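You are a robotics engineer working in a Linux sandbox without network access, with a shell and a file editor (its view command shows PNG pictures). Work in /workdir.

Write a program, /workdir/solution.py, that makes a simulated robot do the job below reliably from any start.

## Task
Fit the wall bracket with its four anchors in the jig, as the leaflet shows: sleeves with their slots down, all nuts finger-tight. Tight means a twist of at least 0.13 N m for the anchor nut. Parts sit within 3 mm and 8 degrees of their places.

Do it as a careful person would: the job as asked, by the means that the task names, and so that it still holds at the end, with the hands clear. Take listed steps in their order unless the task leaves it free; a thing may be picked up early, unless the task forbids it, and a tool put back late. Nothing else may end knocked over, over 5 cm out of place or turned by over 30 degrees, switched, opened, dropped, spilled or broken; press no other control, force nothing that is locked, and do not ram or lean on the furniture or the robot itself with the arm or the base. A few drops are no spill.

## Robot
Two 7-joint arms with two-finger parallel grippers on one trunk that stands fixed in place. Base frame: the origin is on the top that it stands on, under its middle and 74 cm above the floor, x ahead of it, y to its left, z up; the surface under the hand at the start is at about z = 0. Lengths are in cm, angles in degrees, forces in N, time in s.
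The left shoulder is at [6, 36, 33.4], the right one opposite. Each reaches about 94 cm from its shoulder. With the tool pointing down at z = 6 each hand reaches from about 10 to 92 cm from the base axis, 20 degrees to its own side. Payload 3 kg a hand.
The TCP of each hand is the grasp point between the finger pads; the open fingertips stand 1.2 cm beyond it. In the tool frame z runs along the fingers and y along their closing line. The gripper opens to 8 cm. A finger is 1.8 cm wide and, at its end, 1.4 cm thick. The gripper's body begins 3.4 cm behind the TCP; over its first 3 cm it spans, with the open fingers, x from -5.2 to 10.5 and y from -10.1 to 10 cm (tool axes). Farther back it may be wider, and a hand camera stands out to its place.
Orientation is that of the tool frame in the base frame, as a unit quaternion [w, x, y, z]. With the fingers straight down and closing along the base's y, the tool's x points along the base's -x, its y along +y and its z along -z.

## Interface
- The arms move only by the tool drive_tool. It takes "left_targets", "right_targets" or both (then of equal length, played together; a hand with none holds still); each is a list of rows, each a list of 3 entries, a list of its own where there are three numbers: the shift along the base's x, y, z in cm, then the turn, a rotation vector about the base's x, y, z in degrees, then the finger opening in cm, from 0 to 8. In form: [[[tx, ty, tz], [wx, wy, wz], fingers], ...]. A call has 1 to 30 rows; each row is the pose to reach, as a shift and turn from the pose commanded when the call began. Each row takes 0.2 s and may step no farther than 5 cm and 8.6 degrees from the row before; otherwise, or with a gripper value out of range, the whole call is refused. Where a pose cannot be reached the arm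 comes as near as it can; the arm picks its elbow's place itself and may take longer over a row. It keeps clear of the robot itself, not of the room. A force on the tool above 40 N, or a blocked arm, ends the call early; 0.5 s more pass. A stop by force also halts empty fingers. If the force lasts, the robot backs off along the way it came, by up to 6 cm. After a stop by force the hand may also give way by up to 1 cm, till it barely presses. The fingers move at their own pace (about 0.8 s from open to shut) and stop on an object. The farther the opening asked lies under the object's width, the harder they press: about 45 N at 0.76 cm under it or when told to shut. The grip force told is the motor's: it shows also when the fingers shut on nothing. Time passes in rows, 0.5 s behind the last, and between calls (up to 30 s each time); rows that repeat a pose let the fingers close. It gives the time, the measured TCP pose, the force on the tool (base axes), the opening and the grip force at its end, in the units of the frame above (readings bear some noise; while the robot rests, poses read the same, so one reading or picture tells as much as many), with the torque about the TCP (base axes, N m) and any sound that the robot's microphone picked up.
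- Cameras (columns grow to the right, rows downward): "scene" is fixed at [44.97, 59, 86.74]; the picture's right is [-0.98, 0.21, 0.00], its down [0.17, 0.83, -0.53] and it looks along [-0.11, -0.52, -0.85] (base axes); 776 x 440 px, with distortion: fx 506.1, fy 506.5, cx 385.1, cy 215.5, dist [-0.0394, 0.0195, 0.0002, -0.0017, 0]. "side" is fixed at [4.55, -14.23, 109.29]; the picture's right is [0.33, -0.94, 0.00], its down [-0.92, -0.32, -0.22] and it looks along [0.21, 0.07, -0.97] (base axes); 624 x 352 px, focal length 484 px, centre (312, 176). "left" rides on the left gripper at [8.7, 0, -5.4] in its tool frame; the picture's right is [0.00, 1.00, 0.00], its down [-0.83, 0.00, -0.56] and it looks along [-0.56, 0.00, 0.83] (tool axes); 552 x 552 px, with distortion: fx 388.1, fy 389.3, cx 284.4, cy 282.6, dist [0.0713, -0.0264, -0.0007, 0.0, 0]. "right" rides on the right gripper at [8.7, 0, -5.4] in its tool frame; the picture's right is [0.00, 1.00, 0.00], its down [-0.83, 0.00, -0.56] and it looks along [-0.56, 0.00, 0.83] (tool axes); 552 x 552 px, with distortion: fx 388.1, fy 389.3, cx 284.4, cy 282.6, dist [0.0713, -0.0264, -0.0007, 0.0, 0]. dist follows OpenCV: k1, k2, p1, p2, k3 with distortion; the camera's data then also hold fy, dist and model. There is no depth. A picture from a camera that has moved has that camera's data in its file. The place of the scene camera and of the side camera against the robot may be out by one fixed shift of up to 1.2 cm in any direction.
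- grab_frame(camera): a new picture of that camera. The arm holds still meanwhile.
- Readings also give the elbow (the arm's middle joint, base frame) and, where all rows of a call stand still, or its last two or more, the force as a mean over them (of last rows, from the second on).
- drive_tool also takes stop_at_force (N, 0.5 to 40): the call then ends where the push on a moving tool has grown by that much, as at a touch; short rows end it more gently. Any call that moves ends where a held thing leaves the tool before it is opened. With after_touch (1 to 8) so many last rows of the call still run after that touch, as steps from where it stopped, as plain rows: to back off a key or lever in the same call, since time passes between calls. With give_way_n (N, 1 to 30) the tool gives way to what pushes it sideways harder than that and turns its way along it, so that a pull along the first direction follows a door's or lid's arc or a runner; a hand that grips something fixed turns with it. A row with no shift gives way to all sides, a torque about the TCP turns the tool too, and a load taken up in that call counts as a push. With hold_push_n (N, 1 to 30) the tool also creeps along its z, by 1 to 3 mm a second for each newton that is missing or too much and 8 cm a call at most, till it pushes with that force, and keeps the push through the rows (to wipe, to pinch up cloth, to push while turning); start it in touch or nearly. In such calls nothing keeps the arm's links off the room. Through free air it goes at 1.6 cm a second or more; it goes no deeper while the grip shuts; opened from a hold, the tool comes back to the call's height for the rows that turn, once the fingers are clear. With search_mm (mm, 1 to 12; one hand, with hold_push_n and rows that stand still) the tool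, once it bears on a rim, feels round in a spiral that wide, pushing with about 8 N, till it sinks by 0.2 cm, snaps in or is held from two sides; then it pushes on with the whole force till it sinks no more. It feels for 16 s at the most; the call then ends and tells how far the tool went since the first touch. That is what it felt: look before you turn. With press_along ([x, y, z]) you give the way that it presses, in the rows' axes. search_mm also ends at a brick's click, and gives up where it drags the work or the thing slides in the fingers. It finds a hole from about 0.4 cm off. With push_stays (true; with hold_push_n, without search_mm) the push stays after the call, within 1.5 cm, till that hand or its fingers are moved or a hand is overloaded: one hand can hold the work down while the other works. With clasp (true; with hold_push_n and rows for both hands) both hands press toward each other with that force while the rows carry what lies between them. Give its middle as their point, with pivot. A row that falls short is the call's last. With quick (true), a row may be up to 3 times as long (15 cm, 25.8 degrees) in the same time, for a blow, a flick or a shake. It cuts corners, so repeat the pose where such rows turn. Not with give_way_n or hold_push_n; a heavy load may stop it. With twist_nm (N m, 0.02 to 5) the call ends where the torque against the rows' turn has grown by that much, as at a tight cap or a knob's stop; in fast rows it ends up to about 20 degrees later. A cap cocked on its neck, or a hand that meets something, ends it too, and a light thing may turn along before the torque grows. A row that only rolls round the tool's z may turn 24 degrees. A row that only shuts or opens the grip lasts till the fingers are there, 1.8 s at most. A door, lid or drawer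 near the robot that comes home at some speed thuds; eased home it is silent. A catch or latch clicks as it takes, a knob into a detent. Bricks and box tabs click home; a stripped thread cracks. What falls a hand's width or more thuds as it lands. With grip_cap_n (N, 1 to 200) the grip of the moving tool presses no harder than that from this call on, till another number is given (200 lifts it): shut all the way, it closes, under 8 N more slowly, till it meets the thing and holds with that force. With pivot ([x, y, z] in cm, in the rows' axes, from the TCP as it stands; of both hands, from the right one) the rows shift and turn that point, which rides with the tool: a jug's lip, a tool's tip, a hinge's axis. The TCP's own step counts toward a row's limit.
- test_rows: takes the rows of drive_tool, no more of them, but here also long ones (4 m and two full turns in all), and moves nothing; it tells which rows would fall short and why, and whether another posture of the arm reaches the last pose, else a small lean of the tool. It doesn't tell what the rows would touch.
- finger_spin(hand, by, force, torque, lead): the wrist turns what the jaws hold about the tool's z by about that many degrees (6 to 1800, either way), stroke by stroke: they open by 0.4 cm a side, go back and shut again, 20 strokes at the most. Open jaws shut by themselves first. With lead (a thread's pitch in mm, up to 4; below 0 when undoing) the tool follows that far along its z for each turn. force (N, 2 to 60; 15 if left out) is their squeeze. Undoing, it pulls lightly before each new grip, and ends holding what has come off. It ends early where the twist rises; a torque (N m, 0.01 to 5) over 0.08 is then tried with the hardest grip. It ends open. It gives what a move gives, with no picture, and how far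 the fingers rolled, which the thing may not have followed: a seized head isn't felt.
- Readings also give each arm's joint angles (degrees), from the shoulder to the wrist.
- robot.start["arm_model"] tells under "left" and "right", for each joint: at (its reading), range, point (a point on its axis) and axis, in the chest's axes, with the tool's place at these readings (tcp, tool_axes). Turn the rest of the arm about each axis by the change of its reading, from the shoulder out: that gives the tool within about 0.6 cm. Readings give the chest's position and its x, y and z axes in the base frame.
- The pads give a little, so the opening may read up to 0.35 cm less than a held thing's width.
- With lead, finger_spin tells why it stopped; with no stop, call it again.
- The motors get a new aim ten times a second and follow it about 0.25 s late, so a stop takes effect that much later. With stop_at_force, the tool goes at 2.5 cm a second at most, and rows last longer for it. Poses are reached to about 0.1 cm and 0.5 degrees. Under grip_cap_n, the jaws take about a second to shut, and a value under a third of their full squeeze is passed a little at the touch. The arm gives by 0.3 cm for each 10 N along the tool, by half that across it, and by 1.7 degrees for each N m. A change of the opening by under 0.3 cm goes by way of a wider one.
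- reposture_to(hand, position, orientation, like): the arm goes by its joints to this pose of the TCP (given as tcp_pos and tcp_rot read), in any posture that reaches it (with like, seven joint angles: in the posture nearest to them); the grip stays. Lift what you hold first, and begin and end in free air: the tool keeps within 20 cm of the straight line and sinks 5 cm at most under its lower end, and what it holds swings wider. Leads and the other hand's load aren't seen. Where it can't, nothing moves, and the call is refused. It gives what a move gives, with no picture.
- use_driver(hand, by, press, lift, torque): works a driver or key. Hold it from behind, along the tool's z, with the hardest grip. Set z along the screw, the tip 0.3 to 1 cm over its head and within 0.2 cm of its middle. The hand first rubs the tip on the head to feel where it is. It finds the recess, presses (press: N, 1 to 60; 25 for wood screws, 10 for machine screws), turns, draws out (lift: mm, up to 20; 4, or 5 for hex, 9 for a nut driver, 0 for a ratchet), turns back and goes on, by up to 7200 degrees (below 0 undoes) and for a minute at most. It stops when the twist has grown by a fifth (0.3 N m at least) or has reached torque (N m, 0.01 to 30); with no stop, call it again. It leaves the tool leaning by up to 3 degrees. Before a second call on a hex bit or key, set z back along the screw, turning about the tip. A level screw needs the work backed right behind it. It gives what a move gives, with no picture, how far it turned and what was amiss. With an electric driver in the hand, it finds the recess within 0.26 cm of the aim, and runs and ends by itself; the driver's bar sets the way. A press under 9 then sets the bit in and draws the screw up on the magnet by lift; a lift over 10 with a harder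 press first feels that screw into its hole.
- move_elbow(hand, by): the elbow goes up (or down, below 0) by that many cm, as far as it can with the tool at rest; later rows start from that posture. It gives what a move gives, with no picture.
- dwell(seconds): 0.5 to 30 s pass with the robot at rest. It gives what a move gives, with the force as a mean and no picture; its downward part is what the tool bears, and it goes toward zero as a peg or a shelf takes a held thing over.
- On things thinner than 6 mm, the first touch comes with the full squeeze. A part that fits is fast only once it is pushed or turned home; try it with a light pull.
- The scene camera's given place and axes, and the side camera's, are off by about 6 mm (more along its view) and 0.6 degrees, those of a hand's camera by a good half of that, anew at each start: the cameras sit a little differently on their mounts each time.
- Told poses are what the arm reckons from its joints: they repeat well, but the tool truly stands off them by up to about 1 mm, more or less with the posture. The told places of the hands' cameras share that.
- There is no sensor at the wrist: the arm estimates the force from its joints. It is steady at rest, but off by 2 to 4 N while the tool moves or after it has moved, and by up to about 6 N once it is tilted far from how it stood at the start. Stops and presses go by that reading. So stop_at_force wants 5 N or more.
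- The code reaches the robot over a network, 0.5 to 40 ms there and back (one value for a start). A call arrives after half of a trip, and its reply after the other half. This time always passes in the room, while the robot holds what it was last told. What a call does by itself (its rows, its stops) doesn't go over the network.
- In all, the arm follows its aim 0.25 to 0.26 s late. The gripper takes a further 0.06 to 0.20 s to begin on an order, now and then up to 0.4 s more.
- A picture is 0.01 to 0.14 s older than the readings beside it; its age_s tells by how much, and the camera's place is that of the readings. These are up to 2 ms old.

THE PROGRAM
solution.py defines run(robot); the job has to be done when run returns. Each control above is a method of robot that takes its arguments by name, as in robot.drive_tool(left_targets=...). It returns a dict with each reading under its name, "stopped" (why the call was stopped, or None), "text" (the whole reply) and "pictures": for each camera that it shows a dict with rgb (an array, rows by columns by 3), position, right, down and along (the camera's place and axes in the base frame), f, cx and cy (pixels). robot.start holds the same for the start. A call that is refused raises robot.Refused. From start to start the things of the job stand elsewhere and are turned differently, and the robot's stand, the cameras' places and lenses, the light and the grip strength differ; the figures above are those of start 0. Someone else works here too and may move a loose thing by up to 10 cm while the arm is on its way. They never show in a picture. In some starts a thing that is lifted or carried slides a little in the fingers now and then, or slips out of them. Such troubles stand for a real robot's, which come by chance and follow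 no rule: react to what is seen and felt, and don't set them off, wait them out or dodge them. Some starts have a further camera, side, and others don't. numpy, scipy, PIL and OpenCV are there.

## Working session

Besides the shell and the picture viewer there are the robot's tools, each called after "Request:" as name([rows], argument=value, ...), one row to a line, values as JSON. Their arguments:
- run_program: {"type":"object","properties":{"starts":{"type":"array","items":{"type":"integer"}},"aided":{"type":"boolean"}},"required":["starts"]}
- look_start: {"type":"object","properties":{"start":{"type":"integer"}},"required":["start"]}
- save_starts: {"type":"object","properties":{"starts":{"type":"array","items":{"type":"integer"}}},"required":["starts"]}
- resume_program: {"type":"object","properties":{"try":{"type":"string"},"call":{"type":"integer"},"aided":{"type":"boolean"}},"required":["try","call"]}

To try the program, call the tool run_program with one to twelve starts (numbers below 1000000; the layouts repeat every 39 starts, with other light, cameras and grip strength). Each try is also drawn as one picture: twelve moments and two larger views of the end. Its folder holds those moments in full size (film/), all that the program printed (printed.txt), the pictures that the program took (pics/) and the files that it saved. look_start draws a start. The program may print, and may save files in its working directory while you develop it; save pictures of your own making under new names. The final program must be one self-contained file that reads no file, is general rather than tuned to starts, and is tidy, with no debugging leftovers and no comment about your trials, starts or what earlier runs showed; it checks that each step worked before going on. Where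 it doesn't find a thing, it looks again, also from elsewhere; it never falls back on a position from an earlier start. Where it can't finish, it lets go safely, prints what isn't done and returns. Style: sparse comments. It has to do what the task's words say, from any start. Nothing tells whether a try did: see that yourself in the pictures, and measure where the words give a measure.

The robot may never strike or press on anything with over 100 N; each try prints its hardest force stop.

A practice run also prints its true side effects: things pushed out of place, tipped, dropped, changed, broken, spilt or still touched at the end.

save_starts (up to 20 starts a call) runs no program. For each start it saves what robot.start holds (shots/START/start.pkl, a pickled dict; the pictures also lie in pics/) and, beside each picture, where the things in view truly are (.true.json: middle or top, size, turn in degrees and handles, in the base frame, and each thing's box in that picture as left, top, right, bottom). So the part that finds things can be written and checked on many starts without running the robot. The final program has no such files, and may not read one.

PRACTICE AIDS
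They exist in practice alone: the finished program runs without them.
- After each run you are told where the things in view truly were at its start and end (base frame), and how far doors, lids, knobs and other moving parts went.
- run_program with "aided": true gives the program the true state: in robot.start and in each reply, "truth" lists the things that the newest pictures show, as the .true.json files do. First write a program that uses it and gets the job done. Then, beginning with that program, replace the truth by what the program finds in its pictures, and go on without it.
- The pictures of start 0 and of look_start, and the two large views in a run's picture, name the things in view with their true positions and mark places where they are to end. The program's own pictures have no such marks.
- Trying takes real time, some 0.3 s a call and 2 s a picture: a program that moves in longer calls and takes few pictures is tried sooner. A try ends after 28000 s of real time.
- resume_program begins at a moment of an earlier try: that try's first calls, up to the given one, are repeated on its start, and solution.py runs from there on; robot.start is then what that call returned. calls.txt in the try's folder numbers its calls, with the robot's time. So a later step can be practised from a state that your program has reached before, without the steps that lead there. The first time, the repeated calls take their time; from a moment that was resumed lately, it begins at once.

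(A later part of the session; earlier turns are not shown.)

```bash
cd /workdir/dev; cat p5.py
```

```text
KINDS = ('bolt', 'sleeve', 'bracket', 'washer', 'nut')
GRIP_AT = {'bolt': 8.3, 'sleeve': 4.9, 'bracket': 3.1, 'washer': 0.125, 'nut': 0.5}
WIDTH = {'bolt': 1.12, 'sleeve': 1.57, 'bracket': 3.22, 'washer': 2.5, 'nut': 1.86}
SYMMETRY = {'bolt': 60, 'sleeve': 20, 'bracket': 180, 'washer': 20, 'nut': 20}
RELEASE = {'bolt': DECK, 'sleeve': 4.0, 'bracket': SEAT['bracket'], 'washer': 9.9, 'nut': TIP - 0.1}
PITCHES = {0: 0.0, 10: 0.7, -10: 0.7, 20: 1.0, -20: 1.2, 30: 1.5, 40: 2.0, 48: 2.5, 56: 3.0, 65: 3.8}
RINGS = ('washer', 'nut')
PAD = np.array([0, 0, 0.3])
CRUISE, SINK, FAR_SIDE, MOST_FOLDED = 2.3, 3.5, 69.0, 168.0
LEAD, NUT_HOLD, NUT_GAP, PRIED = 0.175, 1.42, 2.7, 1.95
# A nut's corners pry the fingers apart at about 0.009 N m for each newton of the squeeze.
SPIN_GRIP, TIGHTENING_GRIPS = 5, (14, 32)


class Site:
    """What stands where."""

    def __init__(self):
        self.jig, self.leaflet, self.boards = None, None, {}
        self.loose, self.fitted = [], {}
        self.lean = np.zeros((4, 3))

    def corners(self, kind):
        return [0] if kind == 'bracket' else range(4)

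    def vacant(self, kind):
        return [corner for corner in self.corners(kind) if (kind, corner) not in self.fitted]

    def due(self):
        """The kind of part whose turn it is, or None when all are in."""
        return next((kind for kind in KINDS if self.vacant(kind)), None)

    def covered(self, kind, corner):
        return any(KINDS.index(k) > KINDS.index(kind) and (c == corner or 'bracket' in (k, kind)) for k, c in self.fitted)

    def fit(self, part, corner):
        self.fitted[part.kind, corner] = part if part.kind == 'nut' else self.seat(part.kind, corner)

    def seat(self, kind, corner, jig=None, z=None):
        """A part in its place in the jig, on the bolts as they were last seen to stand."""
        jig = self.jig if jig is None else jig
        sockets = placed(CORNERS, jig)
        tips, yaw = sockets + self.lean * (kind != 'bolt'), jig[3] + 30 * (kind == 'bolt')
        if kind == 'bracket':
            arms, middle = sockets - sockets.mean(0), tips.mean(0)
            yaw += np.degrees(np.cross(arms, tips - middle)[:, 2].sum() / (arms ** 2).sum())
        else:
            middle = tips[corner]
        return Part(kind, at_height(middle, (SEAT[kind] if z is None else z) + jig[2]), rz(yaw))

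    def assembly(self, before):
        """The parts that are in the jig by the time that a kind has its turn."""
        return [self.seat(kind, corner) for kind in KINDS[:KINDS.index(before)] for corner in self.corners(kind)]

    def cloud(self, without=None, parts=None):
        """Points on everything that the hand has to keep clear of."""
        parts = self.loose + list(self.fitted.values()) if parts is None else parts
        points = [placed(JIG_POINTS, self.jig), MAST_POINTS] + [board_points(*board) for board in self.boards.items()]
        points += [] if self.leaflet is None else [leaflet_points(self.leaflet)]
        return np.vstack(points + [solid(part) for part in parts if part is not without])

    def height(self, R, gap, held=None):
        """The height of the TCP at which the hand and its load pass over all the work."""
        return max([TIP] + [part.top[2] for part in self.fitted.values()]) + CRUISE + lowest(R, gap, held)

    def floor(self, part):
        """The level that the fingertips have to stay above."""
        bottom = solid(part)[:, 2].min()
        if part.kind == 'washer' and bottom > RAIL - 0.3:
            return bottom - (RAIL - DECK)
        return max(bottom, 0) if part.tilt > 8 and not part.lying else min((0.0, DECK, RAIL, 3.2), key=lambda z: abs(z - bottom))

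    def on_jig(self, part):
        return within(solid(part), self.jig, JIG_HALF).any()


class Grip:
    """One way of taking a part: the tool's pose, and the way there from above."""

    def __init__(self, arm, part, p, R, style, q, cost):
        self.arm, self.part, self.p, self.R, self.q, self.cost = arm, part, p, R, q, cost
        self.held = part.carried(-p @ R, R.T)
        self.width, self.gap, self.pinch = style.width, style.width + style.slack, style.pinch
        self.route = None


# Yaws come with costs of their own. Shift moves the grip along the level, lift upward, back along the fingers.
# A pinch has the fingertips on the floor.
Style = namedtuple('Style', 'cost pitch yaws width slack shift lift back pinch', defaults=(1.4, 0.0, 0.0, 0.0, False))


def grip_styles(part, floor):
    width, both = WIDTH[part.kind], [(0, 0), (180, 0)]
    across = [(90, 0), (270, 0)]
    if part.lying and part.kind == 'nut':
        styles = [Style(cost + abs(shift), pitch, both, 2.1, shift=shift)
                  for pitch, cost in ((45, 0), (30, 0.5), (0, 1.5)) for shift in (0, -0.6, 0.6)]
        styles += [Style(5 + lift, 0, across, LENGTH['nut'], lift=lift) for lift in (0, DECK)]
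    elif part.lying:
        leans = ((50, 0, 0), (42, 0, 0.7), (-25, 180, 2.0), (-12, 180, 2.5), (0, 180, 3.0), (0, 0, 4.0), (25, 0, 4.0), (25, 180, 4.0))
        styles = [Style(cost + 0.6 * down + 2 * lift, pitch, [(yaw, 0)], width, shift=down * (1 if yaw == 0 else -1), lift=lift)
                  for pitch, yaw, cost in leans for down in range(5) for lift in (0, 0.4)]
        styles += [Style(6 + lift, 0, across, LENGTH['sleeve'], lift=lift) for lift in (0, 0.4) if part.kind == 'sleeve']
    elif part.kind == 'nut':
        yaws = [(a, (0.3, 0.9, 0.6, 0, 0.6, 0.9)[a // 10 % 6]) for a in range(0, 360, 10)]
        styles = [Style(cost + 3 * abs(shift), pitch, yaws, width, shift=shift)
                  for pitch, cost in PITCHES.items() if pitch < 50 for shift in (0, -0.55, 0.55)]
        styles += [Style(4 + 3 * abs(shift), pitch, yaws, width, shift=shift, lift=0.3) for pitch in (0, 20) for shift in (0, -0.55, 0.55, -0.85)]
    elif part.kind == 'washer':
        yaws = [(a, 0) for a in range(0, 360, 8)]
        styles = [Style(1.2 + abs(pitch) / 5, pitch, yaws, width, lift=part.pos[2] - floor, pinch=True) for pitch in (0, 8, -8)]
        styles += [Style(cost, pitch, yaws, width) for pitch, cost in PITCHES.items() if pitch < 50 and part.pos[2] > floor + 0.5]
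    else:
        yaws = both if part.kind == 'bracket' else [(a, 0) for a in range(0, 360, 12)]
        styles = [Style(cost, pitch, yaws, width) for pitch, cost in PITCHES.items() if abs(pitch) != 10 or part.kind == 'bracket']
        styles += [style._replace(cost=style.cost + 0.9, back=0.65) for style in styles if style.pitch >= 30 and part.kind != 'bracket']
    return styles + [style._replace(cost=style.cost + 1.2, slack=0.7) for style in styles]


def grip_point(part, R, style, floor):
    """Where the TCP is to be."""
    inside = np.array([0, 0, 0.85]) if part.kind in RINGS and not part.lying else PAD + style.back * UP
    p = (part.middle if style.width > 5 else part.pos + part.axis * GRIP_AT[part.kind]) - R @ inside
    short = floor + style.lift + 0.15 + 0.9 * abs(R[2, 0]) + 1.2 * abs(R[2, 2]) - p[2]
    corner = np.clip(R[2, 0], -0.6, 0.6) * (short > 0 and part.kind == 'nut')
    return p + max(short, 0) * UP + unit(at_height(R[:, 0], 0)) * (style.shift + 0.7 * corner)


def at_rest(part):
    """How a part comes to rest that is let go of just over the table."""
    if abs(part.axis[2]) > 0.55:
        return Part(part.kind, at_height(part.middle, 0), rz(heading(part.rot[:, 0])))
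    return part.carried(-solid(part)[:, 2].min() * UP, np.eye(3))


def samples(route, step=1.5):
    return np.vstack([route[:1]] + [np.linspace(a, b, int(norm(b - a) / step) + 2)[1:] for a, b in zip(route, route[1:])])


def foremost(p, R, gap):
    return (p[:, :1] + R[:, 0] @ hand_corners(gap).T).max(1)


def load_is_clear(cloud, held, p, R):
    """Whether a held part passes over the cloud at all these poses."""
    points = (solid(held)[::3] @ R.transpose(0, 2, 1) + p[:, None]).reshape(-1, 3)
    cloud = cloud[cloud[:, 2] > points[:, 2].min() - 0.2]
    return not len(cloud) or cKDTree(cloud * [1, 1, 0.7]).query(points * [1, 1, 0.7])[0].min() > 0.6


class Planner:
    """Chooses arms, grips and ways."""

    def __init__(self, site, arms):
        self.site, self.arms, self.failed, self.shunned = site, arms, [], []

    def rate(self, arm, p, R, gap, cloud, seed=None):
        q, cost = arm.rate(p, R, gap, cloud, seed)
        cost[foremost(p, R, gap) > FAR_SIDE] = np.inf
        for other, place, rotation in self.failed:
            cost += (other is arm) * (norm(p - place) < 2) * (0.4 + 2.1 * (norm(rotvec(R @ rotation.T)) < 14))
        return q, cost

    def grips(self, part, cloud, style):
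        """The grips of one style that the hand has room for and an arm can reach."""
        start = part.yaw if part.lying or part.kind in ('bracket', 'nut') else 0
        R = np.array([tool(start + yaw, style.pitch) for yaw, _ in style.yaws])
        p = np.array([grip_point(part, rotation, style, self.site.floor(part)) for rotation in R])
        roomy = np.nonzero(hand_room(cloud, p, R, style.width, 0.1) > 0)[0]
        for arm in self.arms if len(roomy) else ():
            for k, q, cost in zip(roomy, *self.rate(arm, p[roomy], R[roomy], style.width + style.slack, cloud)):
                if np.isfinite(cost):
                    cost += style.cost + style.yaws[k][1] + 0.4 * arm.parked + np.abs(q - arm.joints()).max() / 400
                    yield Grip(arm, part, p[k], R[k], style, q, cost)

    def way_up(self, grip, cloud):
        """Finds the grip's way between the part and the travelling height."""
        arm, part, p, R = grip.arm, grip.part, grip.p, grip.R
        lift = p + UP * (0.6 if part.lying or part.pos[2] < 0.6 else {'bolt': 2.6, 'sleeve': 1.9}.get(part.kind, 0.6))
        top, outward = self.site.height(R, grip.gap, grip.held), unit(at_height(p - arm.base, 0))
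        crowd = np.vstack([cloud, solid(part)])
        for way in (UP, -R[:, 2], unit(UP + outward), unit(UP + 2.2 * outward)):
            bend = lift + way * min(12, (top - lift[2]) / way[2])
            route = np.array([p, lift, bend, at_height(bend, top)])
            path = samples(route)
            turns = np.tile(R, (len(path), 1, 1))
            q, cost = self.rate(arm, path, turns, grip.gap, crowd, grip.q)
            aloft = path[:, 2] > lift[2] + 0.01
            if np.isfinite(cost).all() and (way[2] > 0.999 or load_is_clear(cloud, grip.held, path[aloft], turns[aloft])):
                grip.route, grip.q = route, q[-1]
                return True
        return False

    def best_grip(self, parts, usable=lambda grip: True, scenery=None, limit=np.inf, square=False):
        """The cheapest grip on any of the parts that has a way up and is usable; a square one is deep and along the part's axis."""
        styles = [(style, part) for part in parts for style in grip_styles(part, self.site.floor(part))
                  if style.cost < limit and not (square and (style.pitch or style.lift or part.tilt > 4))]
        styles.sort(key=lambda pair: pair[0].cost)
        clouds, waiting = {part: self.site.cloud(part, scenery) for part in parts}, []
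        for (style, part), bound in zip(styles, [style.cost for style, _ in styles[1:]] + [limit]):
            waiting = sorted(waiting + list(self.grips(part, clouds[part], style)), key=lambda grip: grip.cost)
            while waiting and waiting[0].cost < min(bound + 0.4 * (bound > style.cost), limit):
                grip = waiting.pop(0)
                if self.way_up(grip, clouds[grip.part]) and usable(grip):
                    return grip
        return None

    def deliveries(self, arm, held, p, R, cloud, extra):
        """Those poses at which a held part can be let go of, the best first, with the posture at the travelling height."""
        gap = max(WIDTH[held.kind], abs(held.axis[1]) * LENGTH[held.kind]) + 0.8
        q, cost = self.rate(arm, p, R, gap, cloud)
        cost = cost + extra + np.abs(q - arm.joints()).max(1) / 300
        if held.kind == 'nut' and p[0, 2] > TIP:
            cost += arm.roll_left(q, 1) / 50 + np.where(q[:, 3] > MOST_FOLDED, np.inf, 0)
        for k in np.argsort(cost)[:min(np.isfinite(cost).sum(), 8)]:
            path = samples(np.array([p[k], at_height(p[k], self.site.height(R[k], gap, held))]), 2.5)
            turns = np.tile(R[k], (len(path), 1, 1))
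            postures, costs = self.rate(arm, path, turns, gap, cloud, q[k])
            if np.isfinite(costs).all() and (held.kind != 'bracket' or p[k, 2] > TIP or load_is_clear(cloud, held, path, turns)):
                yield p[k], R[k], postures[-1]

    def insertion(self, arm, held, corner, without=None):
        """How a held part is brought into its place, or None."""
        seat = self.site.seat(held.kind, corner, arm.jig, RELEASE[held.kind])
        options = list(itertools.product((0, 1.5, 3.0) if held.kind == 'sleeve' else (0,), range(0, 360, SYMMETRY[held.kind])))
        R, higher = np.array([rz(a) @ seat.rot @ held.rot.T for _, a in options]), np.array(options)[:, 0]
        p = seat.pos - R @ held.pos + np.outer(higher, UP)
        return next(self.deliveries(arm, held, p, R, self.site.cloud(without), higher / 2), None)

    def nut_grip(self, nut):
        """The arm, posture and pose in which to take a nut on its bolt, with room to turn it."""
        R = np.array([tool(nut.yaw + 30 + a) for a in range(0, 360, 60)])
        p, options = np.tile(nut.pos + NUT_HOLD * UP, (6, 1)), []
        for arm in self.arms:
            q, cost = self.rate(arm, p, R, NUT_GAP, self.site.cloud())
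            cost += 2 * arm.parked + 5 * (arm.roll_left(q, -1) < 120) + 5 * (q[:, 3] > MOST_FOLDED) + np.abs(q - arm.joints()).max(1) / 200
            options += [(cost[k], arm, q[k], p[k], R[k]) for k in np.nonzero(np.isfinite(cost))[0]]
        if not options:
            raise Trouble('no hand can get at a nut on its bolt')
        return min(options, key=lambda option: option[0])[1:]

    def serving(self, kind):
        """The arms that reach the next place for a kind of part with their fingers down."""
        seat = self.site.seat(kind, self.site.vacant(kind)[0])
        p, R = np.tile(at_height(seat.pos, TIP + 1), (4, 1)), np.array([tool(yaw) for yaw in range(0, 360, 90)])
        postures = (arm.kin.solve(p, R, arm.seeds(p, R), 24) for arm in self.arms)
        return [arm for arm, (q, solved) in zip(self.arms, postures) if (solved & (q[:, 3] < MOST_FOLDED)).any()] or self.arms

    def free_spots(self, arm, kind, near, without=None):
        """Open places on the table within the arm's easy reach, the best ones first."""
        site, size = self.site, 8.5 if kind == 'bracket' else 1.5
        spots = lattice((20, 2), (50, 2), (0, 1)) + at_height(site.jig, 0)
        cloud = site.cloud(without)
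        low, tall = (cKDTree(cloud[cloud[:, 2] > z, :2]).query(spots[:, :2])[0] for z in (0.05, 4.0))
        assembly = norm(np.maximum(np.abs((spots - at_height(site.jig, 0)) @ rz(site.jig[3]))[:, :2] - PLATE_HALF, 0))
        own, other = (norm(spots[:, :2] - one.base[:2]) for one in (arm, arm.other))
        cost = (norm(spots - near) / 40 + np.clip(size + 3.5 - low, 0, 9) + np.clip(8 - tall, 0, 9) / 2
                + np.clip(10 - assembly, 0, 9) / 2 + np.clip(30 - own, 0, 99) / 2 + np.clip(own - 62, 0, 99) / 4
                + np.clip(24 - other, 0, 99) / 2 + np.clip(20 - spots[:, 0], 0, 99) / 4)
        if arm not in self.serving(kind):
            cost += np.clip(30 - other, 0, 99) / 2 + np.clip(other - 62, 0, 99) / 4
        cost[(low < size + 1.2) | (assembly < 6)] = np.inf
        for place in self.shunned:
            cost[norm(spots - place) < 13 + size] = np.inf
        chosen = []
        for k in np.argsort(cost)[:min(np.isfinite(cost).sum(), 200)]:
            if all(norm(spots[k] - spot) > 5 for spot in chosen):
                chosen.append(spots[k])
        return chosen[:6]

    def deposit(self, arm, held, near, without=None):
        """Where and how to set a held part down, as upright as the hand can turn it, so that it is easy to take again."""
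        site, ring = self.site, held.kind in RINGS
        natural = wrap(np.degrees(np.arctan2(held.axis[0], -held.axis[2])), 180 if ring else 360)
        options = [(natural, 0)] + [(pitch, 2 + abs(pitch - natural) / 15) for pitch in (-25, -12, 0, 25, 45) if ring]
        if abs(held.axis[1]) > 0.7:
            options = [(0, 0)]
        elif abs(natural) > 30 and not ring:
            options += [(wrap(natural + 90, 180), 3)]
        R = np.array([tool(yaw, pitch) for pitch, _ in options for yaw in range(0, 360, 30)])
        drop = np.maximum(lowest(R, WIDTH[held.kind] + 0.8) + 0.08, -(R[:, 2] @ solid(held).T).min(1))
        later = site.assembly(held.kind) + [part for part in site.loose if part is not without and KINDS.index(part.kind) > KINDS.index(held.kind)]
        fallback, serving = None, self.serving(held.kind)
        for spot in self.free_spots(arm, held.kind, near, without):
            p = np.c_[spot[:2] - (R @ held.middle)[:, :2], drop]
            for found in self.deliveries(arm, held, p, R, site.cloud(without), np.repeat([cost for _, cost in options], 12)):
                part, fallback = at_rest(held.carried(*found[:2])), fallback or found
                if self.best_grip([part], lambda grip: grip.arm in serving, later, 1.4 + 1.2 * (part.kind == 'washer')):
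                    return found
                if not part.lying:
                    break
        return fallback

    def line(self, arm, start, goal, cloud, sag=np.inf):
        """The tool's poses on the joints' straight way, lifted by sag at most to pass over the work; None where it isn't clear."""
        q = np.linspace(start, goal, int(np.abs(goal - start).max()) + 2)
        p, R = arm.kin.forward(q)[:2]
        lift = np.maximum(self.site.height(R, arm.opening, arm.held) - p[:, 2], 0)
        p[:, 2] += lift
        steps = np.maximum(norm(np.diff(p, axis=0)) / 3.8, norm(rotvec(R[1:] @ R[:-1].transpose(0, 2, 1))) / 7.0)
        k = np.unique(np.searchsorted(np.cumsum(steps), np.arange(1, steps.sum() - 0.3, 0.95)))
        q, p, R = q[k], p[k], R[k]
        if not len(k) or (lift.max() <= sag and min(arm.body_room(p, R).min() + 0.3, arm.link_room(q, cloud).min() + 1) > 0
                          and hand_room(cloud, p, R, arm.opening).min() > 0 and foremost(p, R, arm.opening).max() < FAR_SIDE + 1
                          and (arm.held is None or load_is_clear(cloud, arm.held, p, R))):
            return list(zip(p, R))
        return None

    def flight(self, arm, goal):
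        """Tool poses that lead high over the work to a posture, or None."""
        cloud, start = self.site.cloud(), arm.nominal()
        for via in ([], [arm.hub(start)], [arm.hub(goal)], [arm.hub(start), arm.hub(goal)], [arm.hub(start, 0), arm.hub(goal, 0)]):
            stops = [start, *via, goal]
            legs = [self.line(arm, a, b, cloud) for a, b in zip(stops, stops[1:])]
            if all(leg is not None for leg in legs):
                return sum(legs, [])
        return None

    def aloft(self, arm, q, cloud):
        """A posture and its pose over that of q, high enough for a move by the joints, or None."""
        p, R = arm.kin.forward(q)[:2]
        p[:, 2] = np.maximum(p[:, 2], self.site.height(R, arm.opening, arm.held) + SINK)
        for out in (0, 5, -5):
            place = p + out * unit(at_height(p[0] - arm.base, 0))
            posture, solved = arm.kin.solve(place, R, q, 24)
            if solved[0] and arm.body_room(place, R)[0] > 0 and hand_room(cloud, place, R, arm.opening)[0] > 0:
                return posture[0], place[0], R[0]
        return None

    def swing(self, arm, goal):
        """The two ends of a clear move by the joints, or None."""
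        cloud = self.site.cloud()
        ends = [self.aloft(arm, q, cloud) for q in (arm.joints(), goal)]
        return ends if all(ends) and self.line(arm, ends[0][0], ends[1][0], cloud, 0) is not None else None
```

```bash
cd /workdir/dev; sed -n 1,300p p6.py
```

```text
def recognise(tracers, part, reach):
    """A loose part, fitted anew near the place where it was seen before."""
    angles = {'nut': (0, -15, 15, 30), 'bracket': (0, -3, 3)}.get(part.kind, (0,)) if part.tilt < 8 else (0, -4, 4)
    guess = seek(tracers, spun(part, angles), reach)[0]
    seen = refine(tracers, guess, *((0.1, 2.0) if part.tilt > 8 else (0.03, 0.3)))
    seen.score = min(seen.score, seek(tracers[-1:], [seen], 0.1)[0].score + 0.15)
    return seen


def in_fingers(view, held):
    """A held part's pose in the tool frame, fitted anew."""
    tracers, model = [Tracer(view)] + [Tracer(view, golden=True)] * (held.kind == 'bolt'), EDGES[held.kind]
    pivot = held.pos + held.axis * GRIP_AT[held.kind]

    def moved(x):
        swing = turn([x[3], x[4], 0], 1)
        return Part(held.kind, pivot + x[:3] + swing @ (held.pos - pivot), swing @ held.rot @ rz(x[5]))

    def place(x, _):
        part = moved(x).carried(view.tcp, view.rot)
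        return part.rot, part.pos

    def rating(x, shifts=np.zeros((1, 3))):
        features = (head_edges, tip_edges) if held.kind == 'bolt' else (model,)
        return np.mean([support(tracers, feature, place, x, shifts @ view.rot.T) for feature in features], 0)

    shifts, tried = lattice((0.3, 0.06), (0.06, 0.06), (1.0, 0.08)), []
    doubt = 0.05 * norm(shifts * [3, 3, 1])
    for pitch, spin in itertools.product(np.arange(-15, 15.1, 1.5), range(-30, 30, 10) if held.kind == 'bolt' else (0,)):
        scores = rating([0, 0, 0, 0, pitch, spin], shifts) - doubt - 0.004 * abs(pitch)
        tried.append((scores.max(), [*shifts[scores.argmax()], 0, pitch, spin]))
    spin = {'bolt': 15, 'bracket': 0.5, 'nut': 2}.get(held.kind, 0.01)
    x = fit(tracers, model, place, np.zeros(6), [0.1, 0.04, 0.3, 0.5, 3, spin], (3, 2.5, 2), max(tried)[1])
    part = moved(x)
    part.score = rating(x)[0]
    note('  in fingers', held.kind, x, round(part.score, 2), 'grid', np.array(max(tried)[1]), round(max(tried)[0], 2))
    return part


def shows_brass(tracers, sleeve):
    """Whether the bare bolt shows where the sleeve's flank should be."""
    tones = []
    for tracer in tracers:
        flank = 0.8 * around(24, heading(tracer.view.pos - sleeve.pos) - 15)[:3, None] + np.outer(np.linspace(1.5, 5.3, 12), UP)
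        pixels = tracer.view.project(flank + sleeve.pos)
        tones += list(tints(tracer.sample(tracer.smooth, pixels))[0][tracer.sample(tracer.free, pixels, cv2.INTER_NEAREST) > 0])
    return len(tones) < 12 or np.median(tones) > 0.04


def tip_at(tracers, stud, reach=0.5):
    """The bolt whose threaded end shows near that of the given one."""
    return refine(tracers, seek(tracers, [stud], reach, model=tip_edges)[0], 0.02, 0.1, tip_edges)


class Job:
    """The work, step by step."""

    def __init__(self, robot):
        readings = dict(robot.start)
        self.arms = left, right = [Arm(robot, hand, readings) for hand in HANDS]
        left.other, right.other = right, left
        self.site = Site()
        self.planner = Planner(self.site, self.arms)
        self.arm, self.way_out, self.surveys, self.tightened = left, [], 0, {}

    # Getting about

    def swing(self, goal):
        """Goes over the goal by the joints, which keeps the elbow up; tells whether it did."""
        ends = self.planner.swing(self.arm, goal)
        if ends and norm(ends[0][1] - self.arm.pose()[0]) > 1.2:
            self.arm.move(ends[0][1])
        return bool(ends) and self.arm.reposture(*ends[1])

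    def travel(self, q, p, R):
        arm, self.way_out = self.arm, []
        change = np.abs(q - arm.joints())
        if (change[:6].max() > 25 or change[6] > 70) and not self.swing(q) and change[:6].max() > 40 and self.swing(arm.hub(q)):
            self.swing(q)
        if not arm.is_at(p, R):
            poses = self.planner.flight(arm, q)
            if poses is None:
                raise Unreached('there was no clear way')
            arm.follow(poses + [(p, R)], rest=1)

    def fly_to(self, p, R):
        """Travels to a pose in free air, if the arm can take it."""
        q, cost = self.planner.rate(self.arm, p[None], R[None], self.arm.opening, self.site.cloud())
        if np.isfinite(cost[0]):
            self.travel(q[0], p, R)
        return np.isfinite(cost[0])

    def withdraw(self):
        """Back up to the travelling height, the way the hand came, or else edging away from the robot."""
        arm = self.arm
        p, R = arm.pose()
        way = [point for point in self.way_out if point[2] > p[2] + 0.05] or [p]
        top = self.site.height(R, arm.opening, arm.held)
        way += [at_height(way[-1], top)] if way[-1][2] < top - 0.1 else []
        for _ in range(4):
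            try:
                arm.follow([(point, R) for point in way], step=3.0, rest=1)
                break
            except Unreached:
                p = arm.pose()[0]
                nearest = min((arm.base, arm.other.base, TRUNK), key=lambda base: norm((p - base)[:2]))
                away = unit(at_height(p - nearest if norm((p - arm.base)[:2]) < 70 else p - nearest + 3 * (arm.base - p), 0))
                way = [at_height(p + 3 * away, top)]
        self.way_out = []

    def go_to_rest(self):
        arm, q = self.arm, self.arm.rest()
        p, R = (value[0] for value in arm.kin.forward(q)[:2])
        if self.surveys:
            self.travel(q, p, R)
        elif not arm.is_at(p, R) and not arm.reposture(q):
            raise Trouble('an arm could not go to its rest')

    def park(self):
        if not self.arm.parked:
            self.go_to_rest()
            if not self.arm.reposture(self.arm.tucked()):
                raise Trouble('an arm could not be turned out of the way')
            self.arm.parked = True

    def use(self, arm):
        """Brings this arm out, and the other one out of its way."""
        if arm is not self.arm:
            self.park()
            self.arm = arm
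        if arm.parked and not arm.reposture(arm.rest()):
            raise Trouble('an arm could not be brought back')
        arm.parked = False

    # Looking

    def view_from(self, p, R):
        q, solved = self.arm.kin.solve(p[None], R[None], self.arm.seeds(p[None], R[None]), 30)
        return [self.arm.look()] if solved[0] and self.arm.reposture(q[0], p, R) else []

    def view_down(self, camera, pitch=34.3):
        return self.view_from(camera - tool(0, pitch) @ CAMERA_AT, tool(0, pitch))

    def prepare(self):
        """Finds the jig, and measures each hand camera's mount by it."""
        for self.arm in self.arms:
            self.arm.move(at_height(self.arm.pose()[0], 38))
        self.use(self.arms[0])
        for camera in ((38, 4, 48), (30, -8, 46), (30, 20, 46), (44, -16, 48), (44, 26, 48)):
            found = [find_jig(view) for view in self.view_down(np.array(camera, float))]
            if found and found[0][1] > 0.4:
                break
        else:
            raise Trouble('the jig was not found')
        for arm in self.arms:
            self.use(arm)
            self.measure_mount(found[0][0] if arm is self.arms[0] else self.arms[0].jig)
        self.site.jig = np.mean([arm.jig for arm in self.arms], 0)

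    def measure_mount(self, jig):
        arm, views = self.arm, []
        bearing = heading(jig[:3] - arm.kin.base)
        for offset in (0, 25):
            for yaw, pitch, z, back in ((-90, 0, 19, 0), (-20, 0, 19, 0), (50, 0, 19, 0), (110, 0, 19, 0), (170, 0, 19, 0),
                                        (90, 30, 24, 6), (0, 35, 18, 6), (0, -15, 18, -12)):
                yaw = bearing + arm.side * (yaw - offset)
                views += self.view_from(at_height(jig, z) + back * rz(yaw) @ EX, tool(yaw, pitch))
            arm.jig, score = calibrate(views, jig) if len(views) > 4 else (jig, 0)
            note('mount', arm.hand, arm.jig, arm.mount.offset, score, len(views))
            if score > 0.55:
                return
        raise Trouble('the jig was not seen clearly')

    def survey(self):
        """Looks the whole table over, from other places each time."""
        site, views = self.site, []
        shift = np.array([(0, 0), (-3, 6), (3, -6), (-5, -3)][self.surveys % 4])
        for arm in (self.arm, self.arm.other):
            self.use(arm)
            self.go_to_rest()
            ys = [y for y in site.jig[1] + shift[1] + np.arange(-48, 49, 16) if (y > 0) == (arm.side > 0)][::arm.side]
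            taken = []
            for x, pitch, row in ((41, 27, ys[::-1]), (24, 34.3, ys)):
                for y in row:
                    taken += self.view_down(np.array([x + shift[0], y, 40.0]), pitch)
            if taken and not self.surveys:
                balance(taken)
            views += taken
        self.surveys += 1
        bases = [(arm.base, 8.0) for arm in self.arms] + [(TRUNK, 6.0)]
        found = Survey(views, [-4, site.jig[1] - 63], [66, site.jig[1] + 63], site.jig, bases)
        site.loose = found.find_parts(list(site.fitted.values()), {kind: len(site.vacant(kind)) for kind in KINDS})
        site.boards.update(found.boards)
        site.leaflet = site.leaflet if found.leaflet is None else found.leaflet
        note('survey', site.leaflet, site.boards, *site.loose)

    def seated(self, tracers, kind, corner, allowance=0.0):
        """The part as it shows in its place in the jig, or None."""
        seat = self.site.seat(kind, corner, self.arm.jig)
        tracers = [tracer for tracer in tracers if tracer.shows(seat.top)]
        if not tracers or (kind == 'sleeve' and shows_brass(tracers, seat)):
            return None
        guesses = spun(seat, range(0, 60, 10) if kind == 'nut' else (-2, 0, 2) if kind == 'bracket' else (0,))
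        guesses += [guess.carried(rise * UP, np.eye(3)) for guess in guesses for rise in (0.5, 1.0) if kind == 'nut']
        part = refine(tracers, seek(tracers, guesses, 0.25)[0], 0.1, 0.5)
        note('  seated?', kind, corner, part.middle - seat.middle, round(part.score, 2), round(part.tilt, 1), round(wrap(part.yaw - seat.yaw, 60), 1))
        off = norm((part.middle - seat.middle) * [1, 1, kind != 'nut'])
        return part if part.score > LEAST_SEATED[kind] - allowance and off < 0.4 + 4 * allowance else None

    def watch_tips(self, tracers):
        """Notes how the bolts stand."""
        for corner in range(4):
            socket = placed(CORNERS, self.arm.jig)[corner] + UP * (DECK + self.arm.jig[2])
            watching = [tracer for tracer in tracers if tracer.shows(socket + UP * LENGTH['bolt'])]
            if ('bolt', corner) in self.site.fitted and watching:
                stud = tip_at(watching, Part('bolt', socket + self.site.lean[corner]))
                note('  tip', corner, stud.top - socket, round(stud.score, 2))
                if stud.score > 0.45:
                    self.site.lean[corner] = at_height(stud.top - socket, 0)

    def views_of_jig(self):
        """Tracers of ever more views of the jig with the empty hand."""
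        bearing = heading(self.site.jig[:3] - self.arm.kin.base)
        for yaw in (0, 80, -80):
            R = tool(bearing + yaw, 12)
            if self.fly_to(at_height(self.site.jig, 21) + 5 * rz(bearing + yaw) @ EX, R):
                yield Tracer(self.arm.look())

    def confirm(self, kind, corner):
        """The part as it shows in its place, from where the hand is or else from more sides."""
        tracers = []
        for tracer in itertools.chain([Tracer(self.arm.look())], self.views_of_jig()):
            tracers.append(tracer)
            self.watch_tips(tracers)
            part = self.seated(tracers, kind, corner)
            if part:
                self.site.fit(part, corner)
                return part
        raise Trouble(f'a {kind} is not in its place')

    def inspect(self):
        """Finds out anew what is in the jig, as far as it shows."""
        site, tracers = self.site, list(self.views_of_jig())
        if not tracers:
            raise Trouble('the jig cannot be looked at')
        self.watch_tips(tracers)
        for kind in KINDS[KINDS.index(site.due() or 'nut')::-1]:
            for corner in (corner for corner in site.corners(kind) if not site.covered(kind, corner)):
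                part = self.seated(tracers, kind, corner, 0.05 if site.fitted.pop((kind, corner), None) else 0)
                if part:
                    site.fit(part, corner)
                if kind == 'nut' and (not part or part.pos[2] > site.seat(kind, corner).pos[2] + 0.3):
                    self.tightened.pop(corner, None)

    # Handling

    def approach(self, grip):
        """Brings the open fingers round the part; gives the part as seen, or None if it has to be planned for anew."""
        arm, part, R = grip.arm, grip.part, grip.R
        self.use(arm)
        arm.opening = grip.gap
        self.travel(grip.q, grip.route[-1], R)
        if not arm.can_follow([(point, R) for point in grip.route[-2::-1]]):
            raise Unreached(f'a {part.kind} is out of reach')
        if abs(arm.read('finger_gap') - grip.gap) > 0.2:
            arm.fingers(grip.gap)
        tracers, route = [], grip.route
        for near in (False, True):
            if near:
                self.way_out = route[1:]
                arm.follow([(point, R) for point in route[-2:1:-1] if point[2] > above[2]] + [(above, R)], rest=1)
            tracers.append(Tracer(arm.look()))
            seen = recognise(tracers, part, 0.3 if near else 1.0)
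            note('  seen', seen, seen.middle - grip.part.middle)
            if seen.score < LEAST_SCORE[part.kind] - 0.05:
                raise Trouble(f'a {part.kind} is no longer where it was')
            swing = rz(wrap(seen.yaw - grip.part.yaw, 60) if part.lying or part.kind in ('bracket', 'nut') else 0)
            reverse = part.kind == 'sleeve' and slot_side(tracers, seen) < -0.25 * len(tracers)
            if reverse and not part.lying:
                raise Trouble('a sleeve stands upside down')
            if reverse or norm(seen.middle - grip.part.middle) > 0.6 or norm(rotvec(swing)) > 10:
                self.site.loose[self.site.loose.index(grip.part)] = flipped(seen) if reverse else seen
                self.withdraw()
                return None
            part, R = seen, swing @ grip.R
            route = grip.route + at_height(seen.middle + swing @ (grip.p - grip.part.middle) - grip.p, 0)
            above = route[1] + unit(route[2] - route[1]) * max(0.3, 3.2 - norm(route[1] - route[0]))
        self.way_out = route[1:]
        arm.follow([(point, R) for point in (above, route[1])], step=1.0, stop_at_force=10)
        arm.follow([(point, R) for point in steps(route[1], route[0], [route[0][2]])], rest=1, stop_at_force=10)
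        if arm.pose()[0][2] > route[0][2] + 0.2:
            raise Trouble(f'the fingers met something on the way to a {part.kind}')
        return part

    def pick(self, grip):
        """Takes a part and lifts it; tells whether it was where the plan had it."""
        note('pick', grip.arm.hand, grip.part, 'yaw', round(heading(grip.R[:, 1]) - 90), 'pitch', round(np.degrees(np.arcsin(grip.R[2, 0]))), 'cost', round(grip.cost, 2), grip.q)
        try:
```

```bash
cd /workdir/dev; sed -n 301,600p p6.py; cat p7.py tail.py run_a.py run_r.py mkr.sh
```

```text
            part = self.approach(grip)
            if part is None:
                return False
            arm = self.arm
            if grip.pinch:
                arm.descend(arm.pose()[0][2] - 0.6, 0.08, 6)
                arm.move(arm.pose()[0] + 0.08 * UP)
            if not -0.3 < arm.shut() - grip.width < 0.35:
                raise Trouble(f'the fingers did not get hold of a {part.kind}')
        except Unreached:
            self.planner.failed += [(grip.arm, grip.p, grip.R)] * 3
            self.withdraw()
            return False
        except Trouble:
            self.planner.failed.append((grip.arm, grip.p, grip.R))
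            raise
        p, R = arm.pose()
        held = part.carried(-p @ R, R.T)
        centring = (held.pos + held.axis * GRIP_AT[part.kind]) * [part.kind in ('bolt', 'sleeve', 'washer') and not part.lying, 1, 0]
        arm.held, arm.width = Part(part.kind, held.pos - centring, grip.held.rot), arm.read('finger_gap')
        self.site.loose.remove(grip.part)
        self.withdraw()
        return True

    def check_load(self):
        """Measures how the part lies in the fingers."""
        view = self.arm.look()
        held = in_fingers(view, self.arm.held)
        if held.score > 0.3:
            self.arm.held = held
        return view

    def release(self):
        self.arm.let_go(self.arm.width + 0.8)
        self.withdraw()

    def set_aside(self):
        """Sets what is held down on a free piece of the table."""
        arm = self.arm
        self.check_load()
        found = self.planner.deposit(arm, arm.held, arm.pose()[0])
        if found is None:
            raise Trouble(f'there is no room to set a {arm.held.kind} down')
        p, R, q = found
        note('set aside', arm.held.kind, p, 'pitch', round(np.degrees(np.arcsin(R[2, 0]))))
        self.travel(q, at_height(p, self.site.height(R, arm.opening, arm.held)), R)
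        arm.move(p + 1.8 * UP, R)
        arm.follow([(point, R) for point in steps(p + 1.8 * UP, p - 0.4 * UP, [p[2]])], stop_at_force=6)
        self.site.loose.append(at_rest(arm.held.carried(*arm.pose())))
        self.release()

    def line_up(self, corner):
        """Brings the held part over its place; gives the tool's pose for letting go."""
        arm, kind = self.arm, self.arm.held.kind
        for looks in range(4):
            found = self.planner.insertion(arm, arm.held, corner)
            if found is None:
                raise Trouble(f'a {kind} cannot be brought to its place as it is held')
            p, R, q = found
            if looks and norm(rotvec(R @ arm.pose()[1].T)) < 12:
                return p, R
            aside = 3.0 if R[2, 0] > 0.2 and kind != 'bolt' else 0.0
            self.travel(q, at_height(p - aside * unit(at_height(R[:, 0], 0)), self.site.height(R, arm.opening, arm.held)), R)
            view = self.check_load()
            self.watch_tips([Tracer(view, solid(arm.held.carried(view.tcp, view.rot)))])
        raise Trouble(f'a {kind} keeps shifting in the fingers')

    def lower(self, corner):
        """Lowers the held part into its place; tells whether it went in."""
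        arm, kind = self.arm, self.arm.held.kind
        p, R = self.line_up(corner)
        entry = p + UP * ((SOCKET_TOP if kind == 'bolt' else TIP) + arm.jig[2] - (p + R @ arm.held.pos)[2])
        arm.move(at_height(p, arm.pose()[0][2]), R)
        arm.settle(entry + 0.45 * UP, R, arm.held.pos)
        here, R = arm.pose()
        beyond = {'bolt': 0.7, 'bracket': 0.5, 'nut': 0.3}.get(kind, 0.0)
        free = arm.follow([(point, R) for point in steps(here, at_height(here, p[2] - beyond), [entry[2], p[2], p[2] - beyond])], stop_at_force=7)
        short = arm.pose()[0][2] - p[2]
        note('  lowered', kind, corner, 'short', round(short, 2), 'off', (arm.pose()[0] - p)[:2])
        if free and beyond > 0.4 and short < 0.15 - beyond:
            return False
        return short < (entry[2] - p[2] - 2.5 if kind == 'sleeve' else 0.33)

    def install(self, corner):
        """Puts the held part in its place."""
        arm, kind = self.arm, self.arm.held.kind
        for _ in range(5):
            if self.lower(corner) and (kind != 'nut' or self.start_nut()):
                break
            self.withdraw()
        else:
            raise Trouble(f'a {kind} did not go into its place')
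        checkpoint(self, kind, corner)
        self.site.fitted[kind, corner] = self.site.seat(kind, corner)
        if kind == 'nut':
            self.run_down(at_height(arm.held.carried(*arm.pose()).pos, TIP + arm.jig[2] - 0.2))
        self.release()
        self.confirm(kind, corner)

    # Nuts

    def start_nut(self):
        """Turns the held nut on the bolt's end; tells whether the thread took it."""
        arm = self.arm
        p, angle = arm.pose()[0], min(290, arm.roll_left(arm.joints(), -1) - 15)
        arm.roll(-angle, arm.held.carried(*arm.pose()).pos, -LEAD * angle / 360 * UP)
        note('  started', angle, 'sank', round(p[2] - arm.pose()[0][2], 3), 'of', round(LEAD * angle / 360, 3))
        return p[2] - arm.pose()[0][2] > 0.5 * LEAD * angle / 360

    def squeeze_nut(self, force):
        if not 1.7 < self.arm.shut(force) < 2.3:
            raise Trouble('a nut is no longer on its bolt')

    def run_down(self, foot):
        """Spins the nut whose foot is at this place down, with so light a grip that the fingers ride over it in the end."""
        arm, lowest_start, force = self.arm, SEAT['nut'] + self.arm.jig[2] + 0.1, SPIN_GRIP
        for _ in range(16):
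            arm.let_go(NUT_GAP)
            p, back = arm.pose()[0], np.clip((arm.roll_left(arm.joints(), 1) - 15) // 60 * 60, 0, 300)
            arm.roll(back, p, at_height(foot, max(foot[2], lowest_start) + NUT_HOLD) - p)
            self.squeeze_nut(force)
            # The stroke ends with the fingers on the corners of a nut that stands still.
            angle = np.clip((arm.roll_left(arm.joints(), -1) - 45) // 60 * 60 + 30, 30, 270)
            sink = LEAD * angle / 360 * UP
            followed = arm.roll(-angle, arm.pose()[0], -sink) and arm.read('finger_gap') < PRIED
            note('  stroke', back, angle, followed, foot, arm.read('finger_gap'), arm.read('grasp_force'), arm.read('ft_force'))
            if followed:
                foot = foot - sink
            elif foot[2] < lowest_start + 0.4:
                return
            else:
                force = TIGHTENING_GRIPS[0]
        raise Trouble('a nut does not come down')

    def tighten(self, corner, force):
        """Turns a nut on until its corners pry the fingers apart against this squeeze."""
        checkpoint(self, 'tighten', corner, force)
        nut = self.site.fitted['nut', corner]
        for near in (False, True):
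            arm, q, p, R = self.planner.nut_grip(nut)
            self.use(arm)
            arm.opening = NUT_GAP
            self.travel(q, at_height(p, self.site.height(R, NUT_GAP)), R)
            if not near:
                nut = self.confirm('nut', corner)
        arm.settle(p + 1.3 * UP, R)
        if not arm.descend(p[2], 0.3) and arm.pose()[0][2] > p[2] + 0.3:
            raise Trouble('the fingers met something on the way to a nut')
        self.squeeze_nut(force)
        for k in range(8):
            arm.roll(-12, arm.pose()[0], step=4)
            note('  tight', corner, force, k, arm.read('finger_gap'), arm.read('grasp_force'), arm.read('wrist_torque'))
            if arm.read('finger_gap') > PRIED:
                self.tightened[corner] = force
                break
        else:
            self.run_down(nut.pos)
        arm.let_go(NUT_GAP)
        self.withdraw()

    # The order of the work

    def move_away(self, parts):
        """Moves one of the parts to a free place; tells whether the hand could get at any."""
        grip = self.planner.best_grip(parts, lambda grip: self.planner.deposit(grip.arm, grip.held, grip.p, grip.part))
        if grip and self.pick(grip):
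            self.set_aside()
        return grip is not None

    def free(self, parts):
        """Moves one of the parts, or else something that keeps the hand from them."""
        if self.move_away(parts):
            return True
        movable = [part for part in self.site.loose if part not in parts and (part.kind != 'bolt' or part.lying)]
        staying = [part for part in self.site.loose if part not in movable] + list(self.site.fitted.values())
        grip = self.planner.best_grip(parts, scenery=staying)
        if grip is None:
            return False
        path = samples(grip.route)
        blockers = [part for part in movable if hand_room(solid(part), path, np.tile(grip.R, (len(path), 1, 1)), grip.gap).min() <= 0]
        self.planner.shunned.append(grip.part.middle)
        return bool(blockers) and self.move_away(blockers)

    def in_the_way(self):
        """The loose parts that the growing assembly would shut in."""
        site, out = self.site, []
        for part in site.loose:
            if part.kind != 'bolt' and not getattr(part, 'cleared', False):
                near = norm(part.middle[:2] - site.jig[:2]) < 24
                limit = 2.2 if part.kind != 'washer' else np.inf
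                if site.on_jig(part) or (near and not self.planner.best_grip([part], scenery=site.assembly(part.kind), limit=limit)):
                    out.append(part)
                else:
                    part.cleared = True
        return out

    def advance(self, kind):
        """One more part of the kind goes into the jig, or something is moved to that end."""
        site, planner = self.site, self.planner
        corner = site.vacant(kind)[0]
        parts = [part for part in site.loose if part.kind == kind]
        if not parts:
            raise Trouble(f'a {kind} was not found')
        blocking = self.in_the_way()
        if blocking and self.free(blocking):
            return
        if any(site.on_jig(part) for part in blocking):
            raise Trouble('no hand can get at a part that lies on the jig')
        for part in blocking:
            part.cleared = True
        grip = planner.best_grip(parts, lambda grip: planner.insertion(grip.arm, grip.held, corner, grip.part), square=kind == 'nut')
        if grip is None:
            if not self.free(parts):
                raise Trouble(f'no hand can get at a {kind}')
        elif self.pick(grip):
            self.install(corner)

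    def empty_hand(self):
        arm = self.arm
        if arm.held is None and arm.opening < 0.5:
            arm.fingers(max(arm.read('finger_gap'), arm.width) + 1.0)
        if self.surveys:
            self.withdraw()
        if arm.held is not None:
            self.set_aside()

    def recover(self):
        """Gets the hand out and empty, and takes stock."""
        self.empty_hand()
        if self.site.fitted:
            self.inspect()
        self.survey()

    def next_step(self):
        """Does the next piece of the work; tells whether there was any."""
        if self.site.due():
            self.advance(self.site.due())
            return True
        for force, corner in itertools.product(TIGHTENING_GRIPS, CROSSWISE):
            if self.tightened.get(corner, 0) < force:
                self.tighten(corner, force)
                return True
        self.inspect()
        return len(self.tightened) < 4

    def assemble(self, step=None):
        troubles, step = 0, step or self.survey
        for _ in range(120):
            try:
                if step() is False:
                    return
                step = self.next_step
            except (Trouble, self.arm.robot.Refused) as trouble:
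                troubles, step = troubles + 1, self.recover
                if troubles > 14:
                    raise
                print('Trying again:', trouble)
        raise Trouble('the work makes no headway')

    def undone(self):
        missing = [f'{len(self.site.vacant(kind))} x {kind} not fitted' for kind in KINDS if self.site.vacant(kind)]
        slack = sum(self.tightened.get(corner, 0) < TIGHTENING_GRIPS[-1] for corner in range(4))
        askew = not missing and norm(self.site.lean.mean(0)) > 0.3
        return missing + [f'{slack} x nut not tightened'] * (slack > 0) + ['the bracket stands askew'] * bool(askew)

    def leave(self):
        """Empties the hand and takes it clear of the work."""
        for step in (self.empty_hand, self.park):
            try:
                step()
            except (Trouble, self.arm.robot.Refused) as trouble:
                print('While clearing the hands:', trouble)


def run(robot):
    job = Job(robot)
    try:
        job.prepare()
        job.assemble()
    except Exception as error:
        print('Giving up:', error)
    job.leave()
    print('Not done: ' + '; '.join(job.undone()) if job.undone() else 'The bracket is fitted and its nuts are tight.')


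import pickle, time, traceback, os
np.set_printoptions(precision=2, suppress=True, linewidth=250)
_log = open('log.txt', 'w'); _t0 = time.time(); _S = {'pics': [], 'calls': 0, 'clock': 0}
def note(*a): _log.write(' '.join(map(str, a)) + '\n'); _log.flush()
_print = print
def print(*a): note('PRINT', *a); _print(*a)
Part.__repr__ = lambda s: '<%s %s y%.0f t%.0f s%.2f>' % (s.kind, s.middle, s.yaw, s.tilt, s.score)
def remarks(r):
    x = [l[:150] for l in r['text'].split('\n') if not l.startswith(('left_', 'right_', 'chest', 'clock', 'left joints', 'right joints', 'taken'))]
    return '#%d %.0fs %s' % (_S['calls'], time.time() - _t0, x or '')
class Spy:
    def __init__(s, robot): s.robot = robot; s.start = robot.start; s.Refused = robot.Refused
    def __getattr__(s, name):
        def call(**kw):
            _S['calls'] += 1
            try: r = getattr(s.robot, name)(**kw)
            except s.robot.Refused as e: note('  REFUSED', name, e); raise
            _S['clock'] = r.get('clock', _S['clock'])
            if name == 'grab_frame':
                job = _S['job']; arm = job.arm; pic = {k: v for k, v in r['pictures'][kw['camera']].items() if k != 'rgb'}
                _S['pics'].append(dict(call=_S['calls'], pic=pic, hand=kw['camera'], tcp=np.array(r.get(arm.hand + '_tcp_pos', arm.pose()[0])), gap=arm.read('finger_gap'), truth=r.get('truth'), held=arm.held and (arm.held.kind, arm.held.pos, arm.held.rot), by=[f.name for f in traceback.extract_stack()[-8:-3]]))
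                if r.get('truth') and job.site.jig is not None:
                    T = [t for t in r['truth'] if 'block' not in t['name'] and 'jig' not in t['name'] and (norm(np.array(t['centre'][:2]) - arm.pose()[0][:2]) < 4.5 or 'bracket' in t['name'] and t['centre'][2] > 9) and 'survey' not in _S['pics'][-1]['by']]
                    if T: note('    TRUTH', *['%s %s y%d t%d' % (t['name'].split()[-1], t['centre'], t['yaw'], t['tilt']) for t in T])
            return r
        return call
def dump(job):
    P = lambda p: (p.kind, p.pos, p.rot, p.score)
    site = job.site
    return dict(jig=site.jig, leaflet=site.leaflet, boards=dict(site.boards), loose=[P(p) for p in site.loose], fitted={k: P(p) for k, p in site.fitted.items()}, lean=site.lean.copy(),
                arms=[dict(offset=a.mount.offset, gain=a.mount.gain, jig=a.jig, held=a.held and P(a.held), width=a.width, cap=a.cap, opening=a.opening, parked=a.parked) for a in job.arms],
                arm=job.arms.index(job.arm), surveys=job.surveys, readings={k: v for k, v in job.arm.readings.items() if k not in ('pictures', 'truth')}, calls=_S['calls'], clock=_S['clock'], way_out=job.way_out, tightened=dict(job.tightened))
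def restore(job, d):
    site = job.site; site.jig, site.leaflet, site.lean = d['jig'], d['leaflet'], d['lean']; site.boards.update(d['boards'])
    site.loose = [Part(*p) for p in d['loose']]; site.fitted = {k: Part(*p) for k, p in d['fitted'].items()}
    for a, e in zip(job.arms, d['arms']):
        a.mount.offset, a.mount.gain, a.jig, a.held, a.width, a.opening, a.parked = e['offset'], e['gain'], e['jig'], e['held'] and Part(*e['held']), e['width'], e['opening'], e['parked']
    for a, e in zip(job.arms, d['arms']): a.cap = e.get('cap', 200)
    job.tightened = d.get('tightened', {})
    job.arm, job.surveys, job.way_out = job.arms[d['arm']], d['surveys'], d['way_out']
def checkpoint(job, *tag):
    _S.setdefault('states', []).append((tag, dump(job))); note('CHECKPOINT', len(_S['states']) - 1, *tag, 'call', _S['calls'], 'clock', _S['clock'])
    save()
def save(): pickle.dump({k: v for k, v in _S.items() if k != 'job'}, open('record.pkl', 'wb'))
_advance = Job.advance
def _adv(self, kind):
    checkpoint(self, 'advance', kind); t = time.process_time(); _advance(self, kind); note('cpu', round(time.process_time() - t, 1))
Job.advance = _adv
def run(robot):
    job = _S['job'] = Job(Spy(robot))
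    try:
        job.prepare(); job.assemble()
    except Exception:
        note(traceback.format_exc()); _print(traceback.format_exc()[-200:])
    checkpoint(job, 'end')
    job.leave()
    print('Not done: ' + '; '.join(job.undone()) if job.undone() else 'done')
def run(robot):
    d = pickle.load(open('/workdir/runs/TRY/record.pkl', 'rb'))['states'][STATE][1]
    start = dict(d['readings']); start.update({k: v for k, v in robot.start.items() if k.startswith(HANDS)}); robot.start = start
    job = _S['job'] = Job(Spy(robot)); restore(job, d); _S['calls'] = d['calls']
    try:
        job.assemble(job.next_step)
    except Exception:
        note(traceback.format_exc()); _print(traceback.format_exc()[-300:])
    checkpoint(job, 'end')
    job.leave()
    print('Not done: ' + '; '.join(job.undone()) if job.undone() else 'done')
#!/bin/sh
# usage: mkr.sh try state [runfile]
cd /workdir/dev; sed "s/TRY/$1/; s/STATE/$2/" ${3:-run_r.py} > /tmp/run_r.py; ./mk.sh /tmp/run_r.py
```

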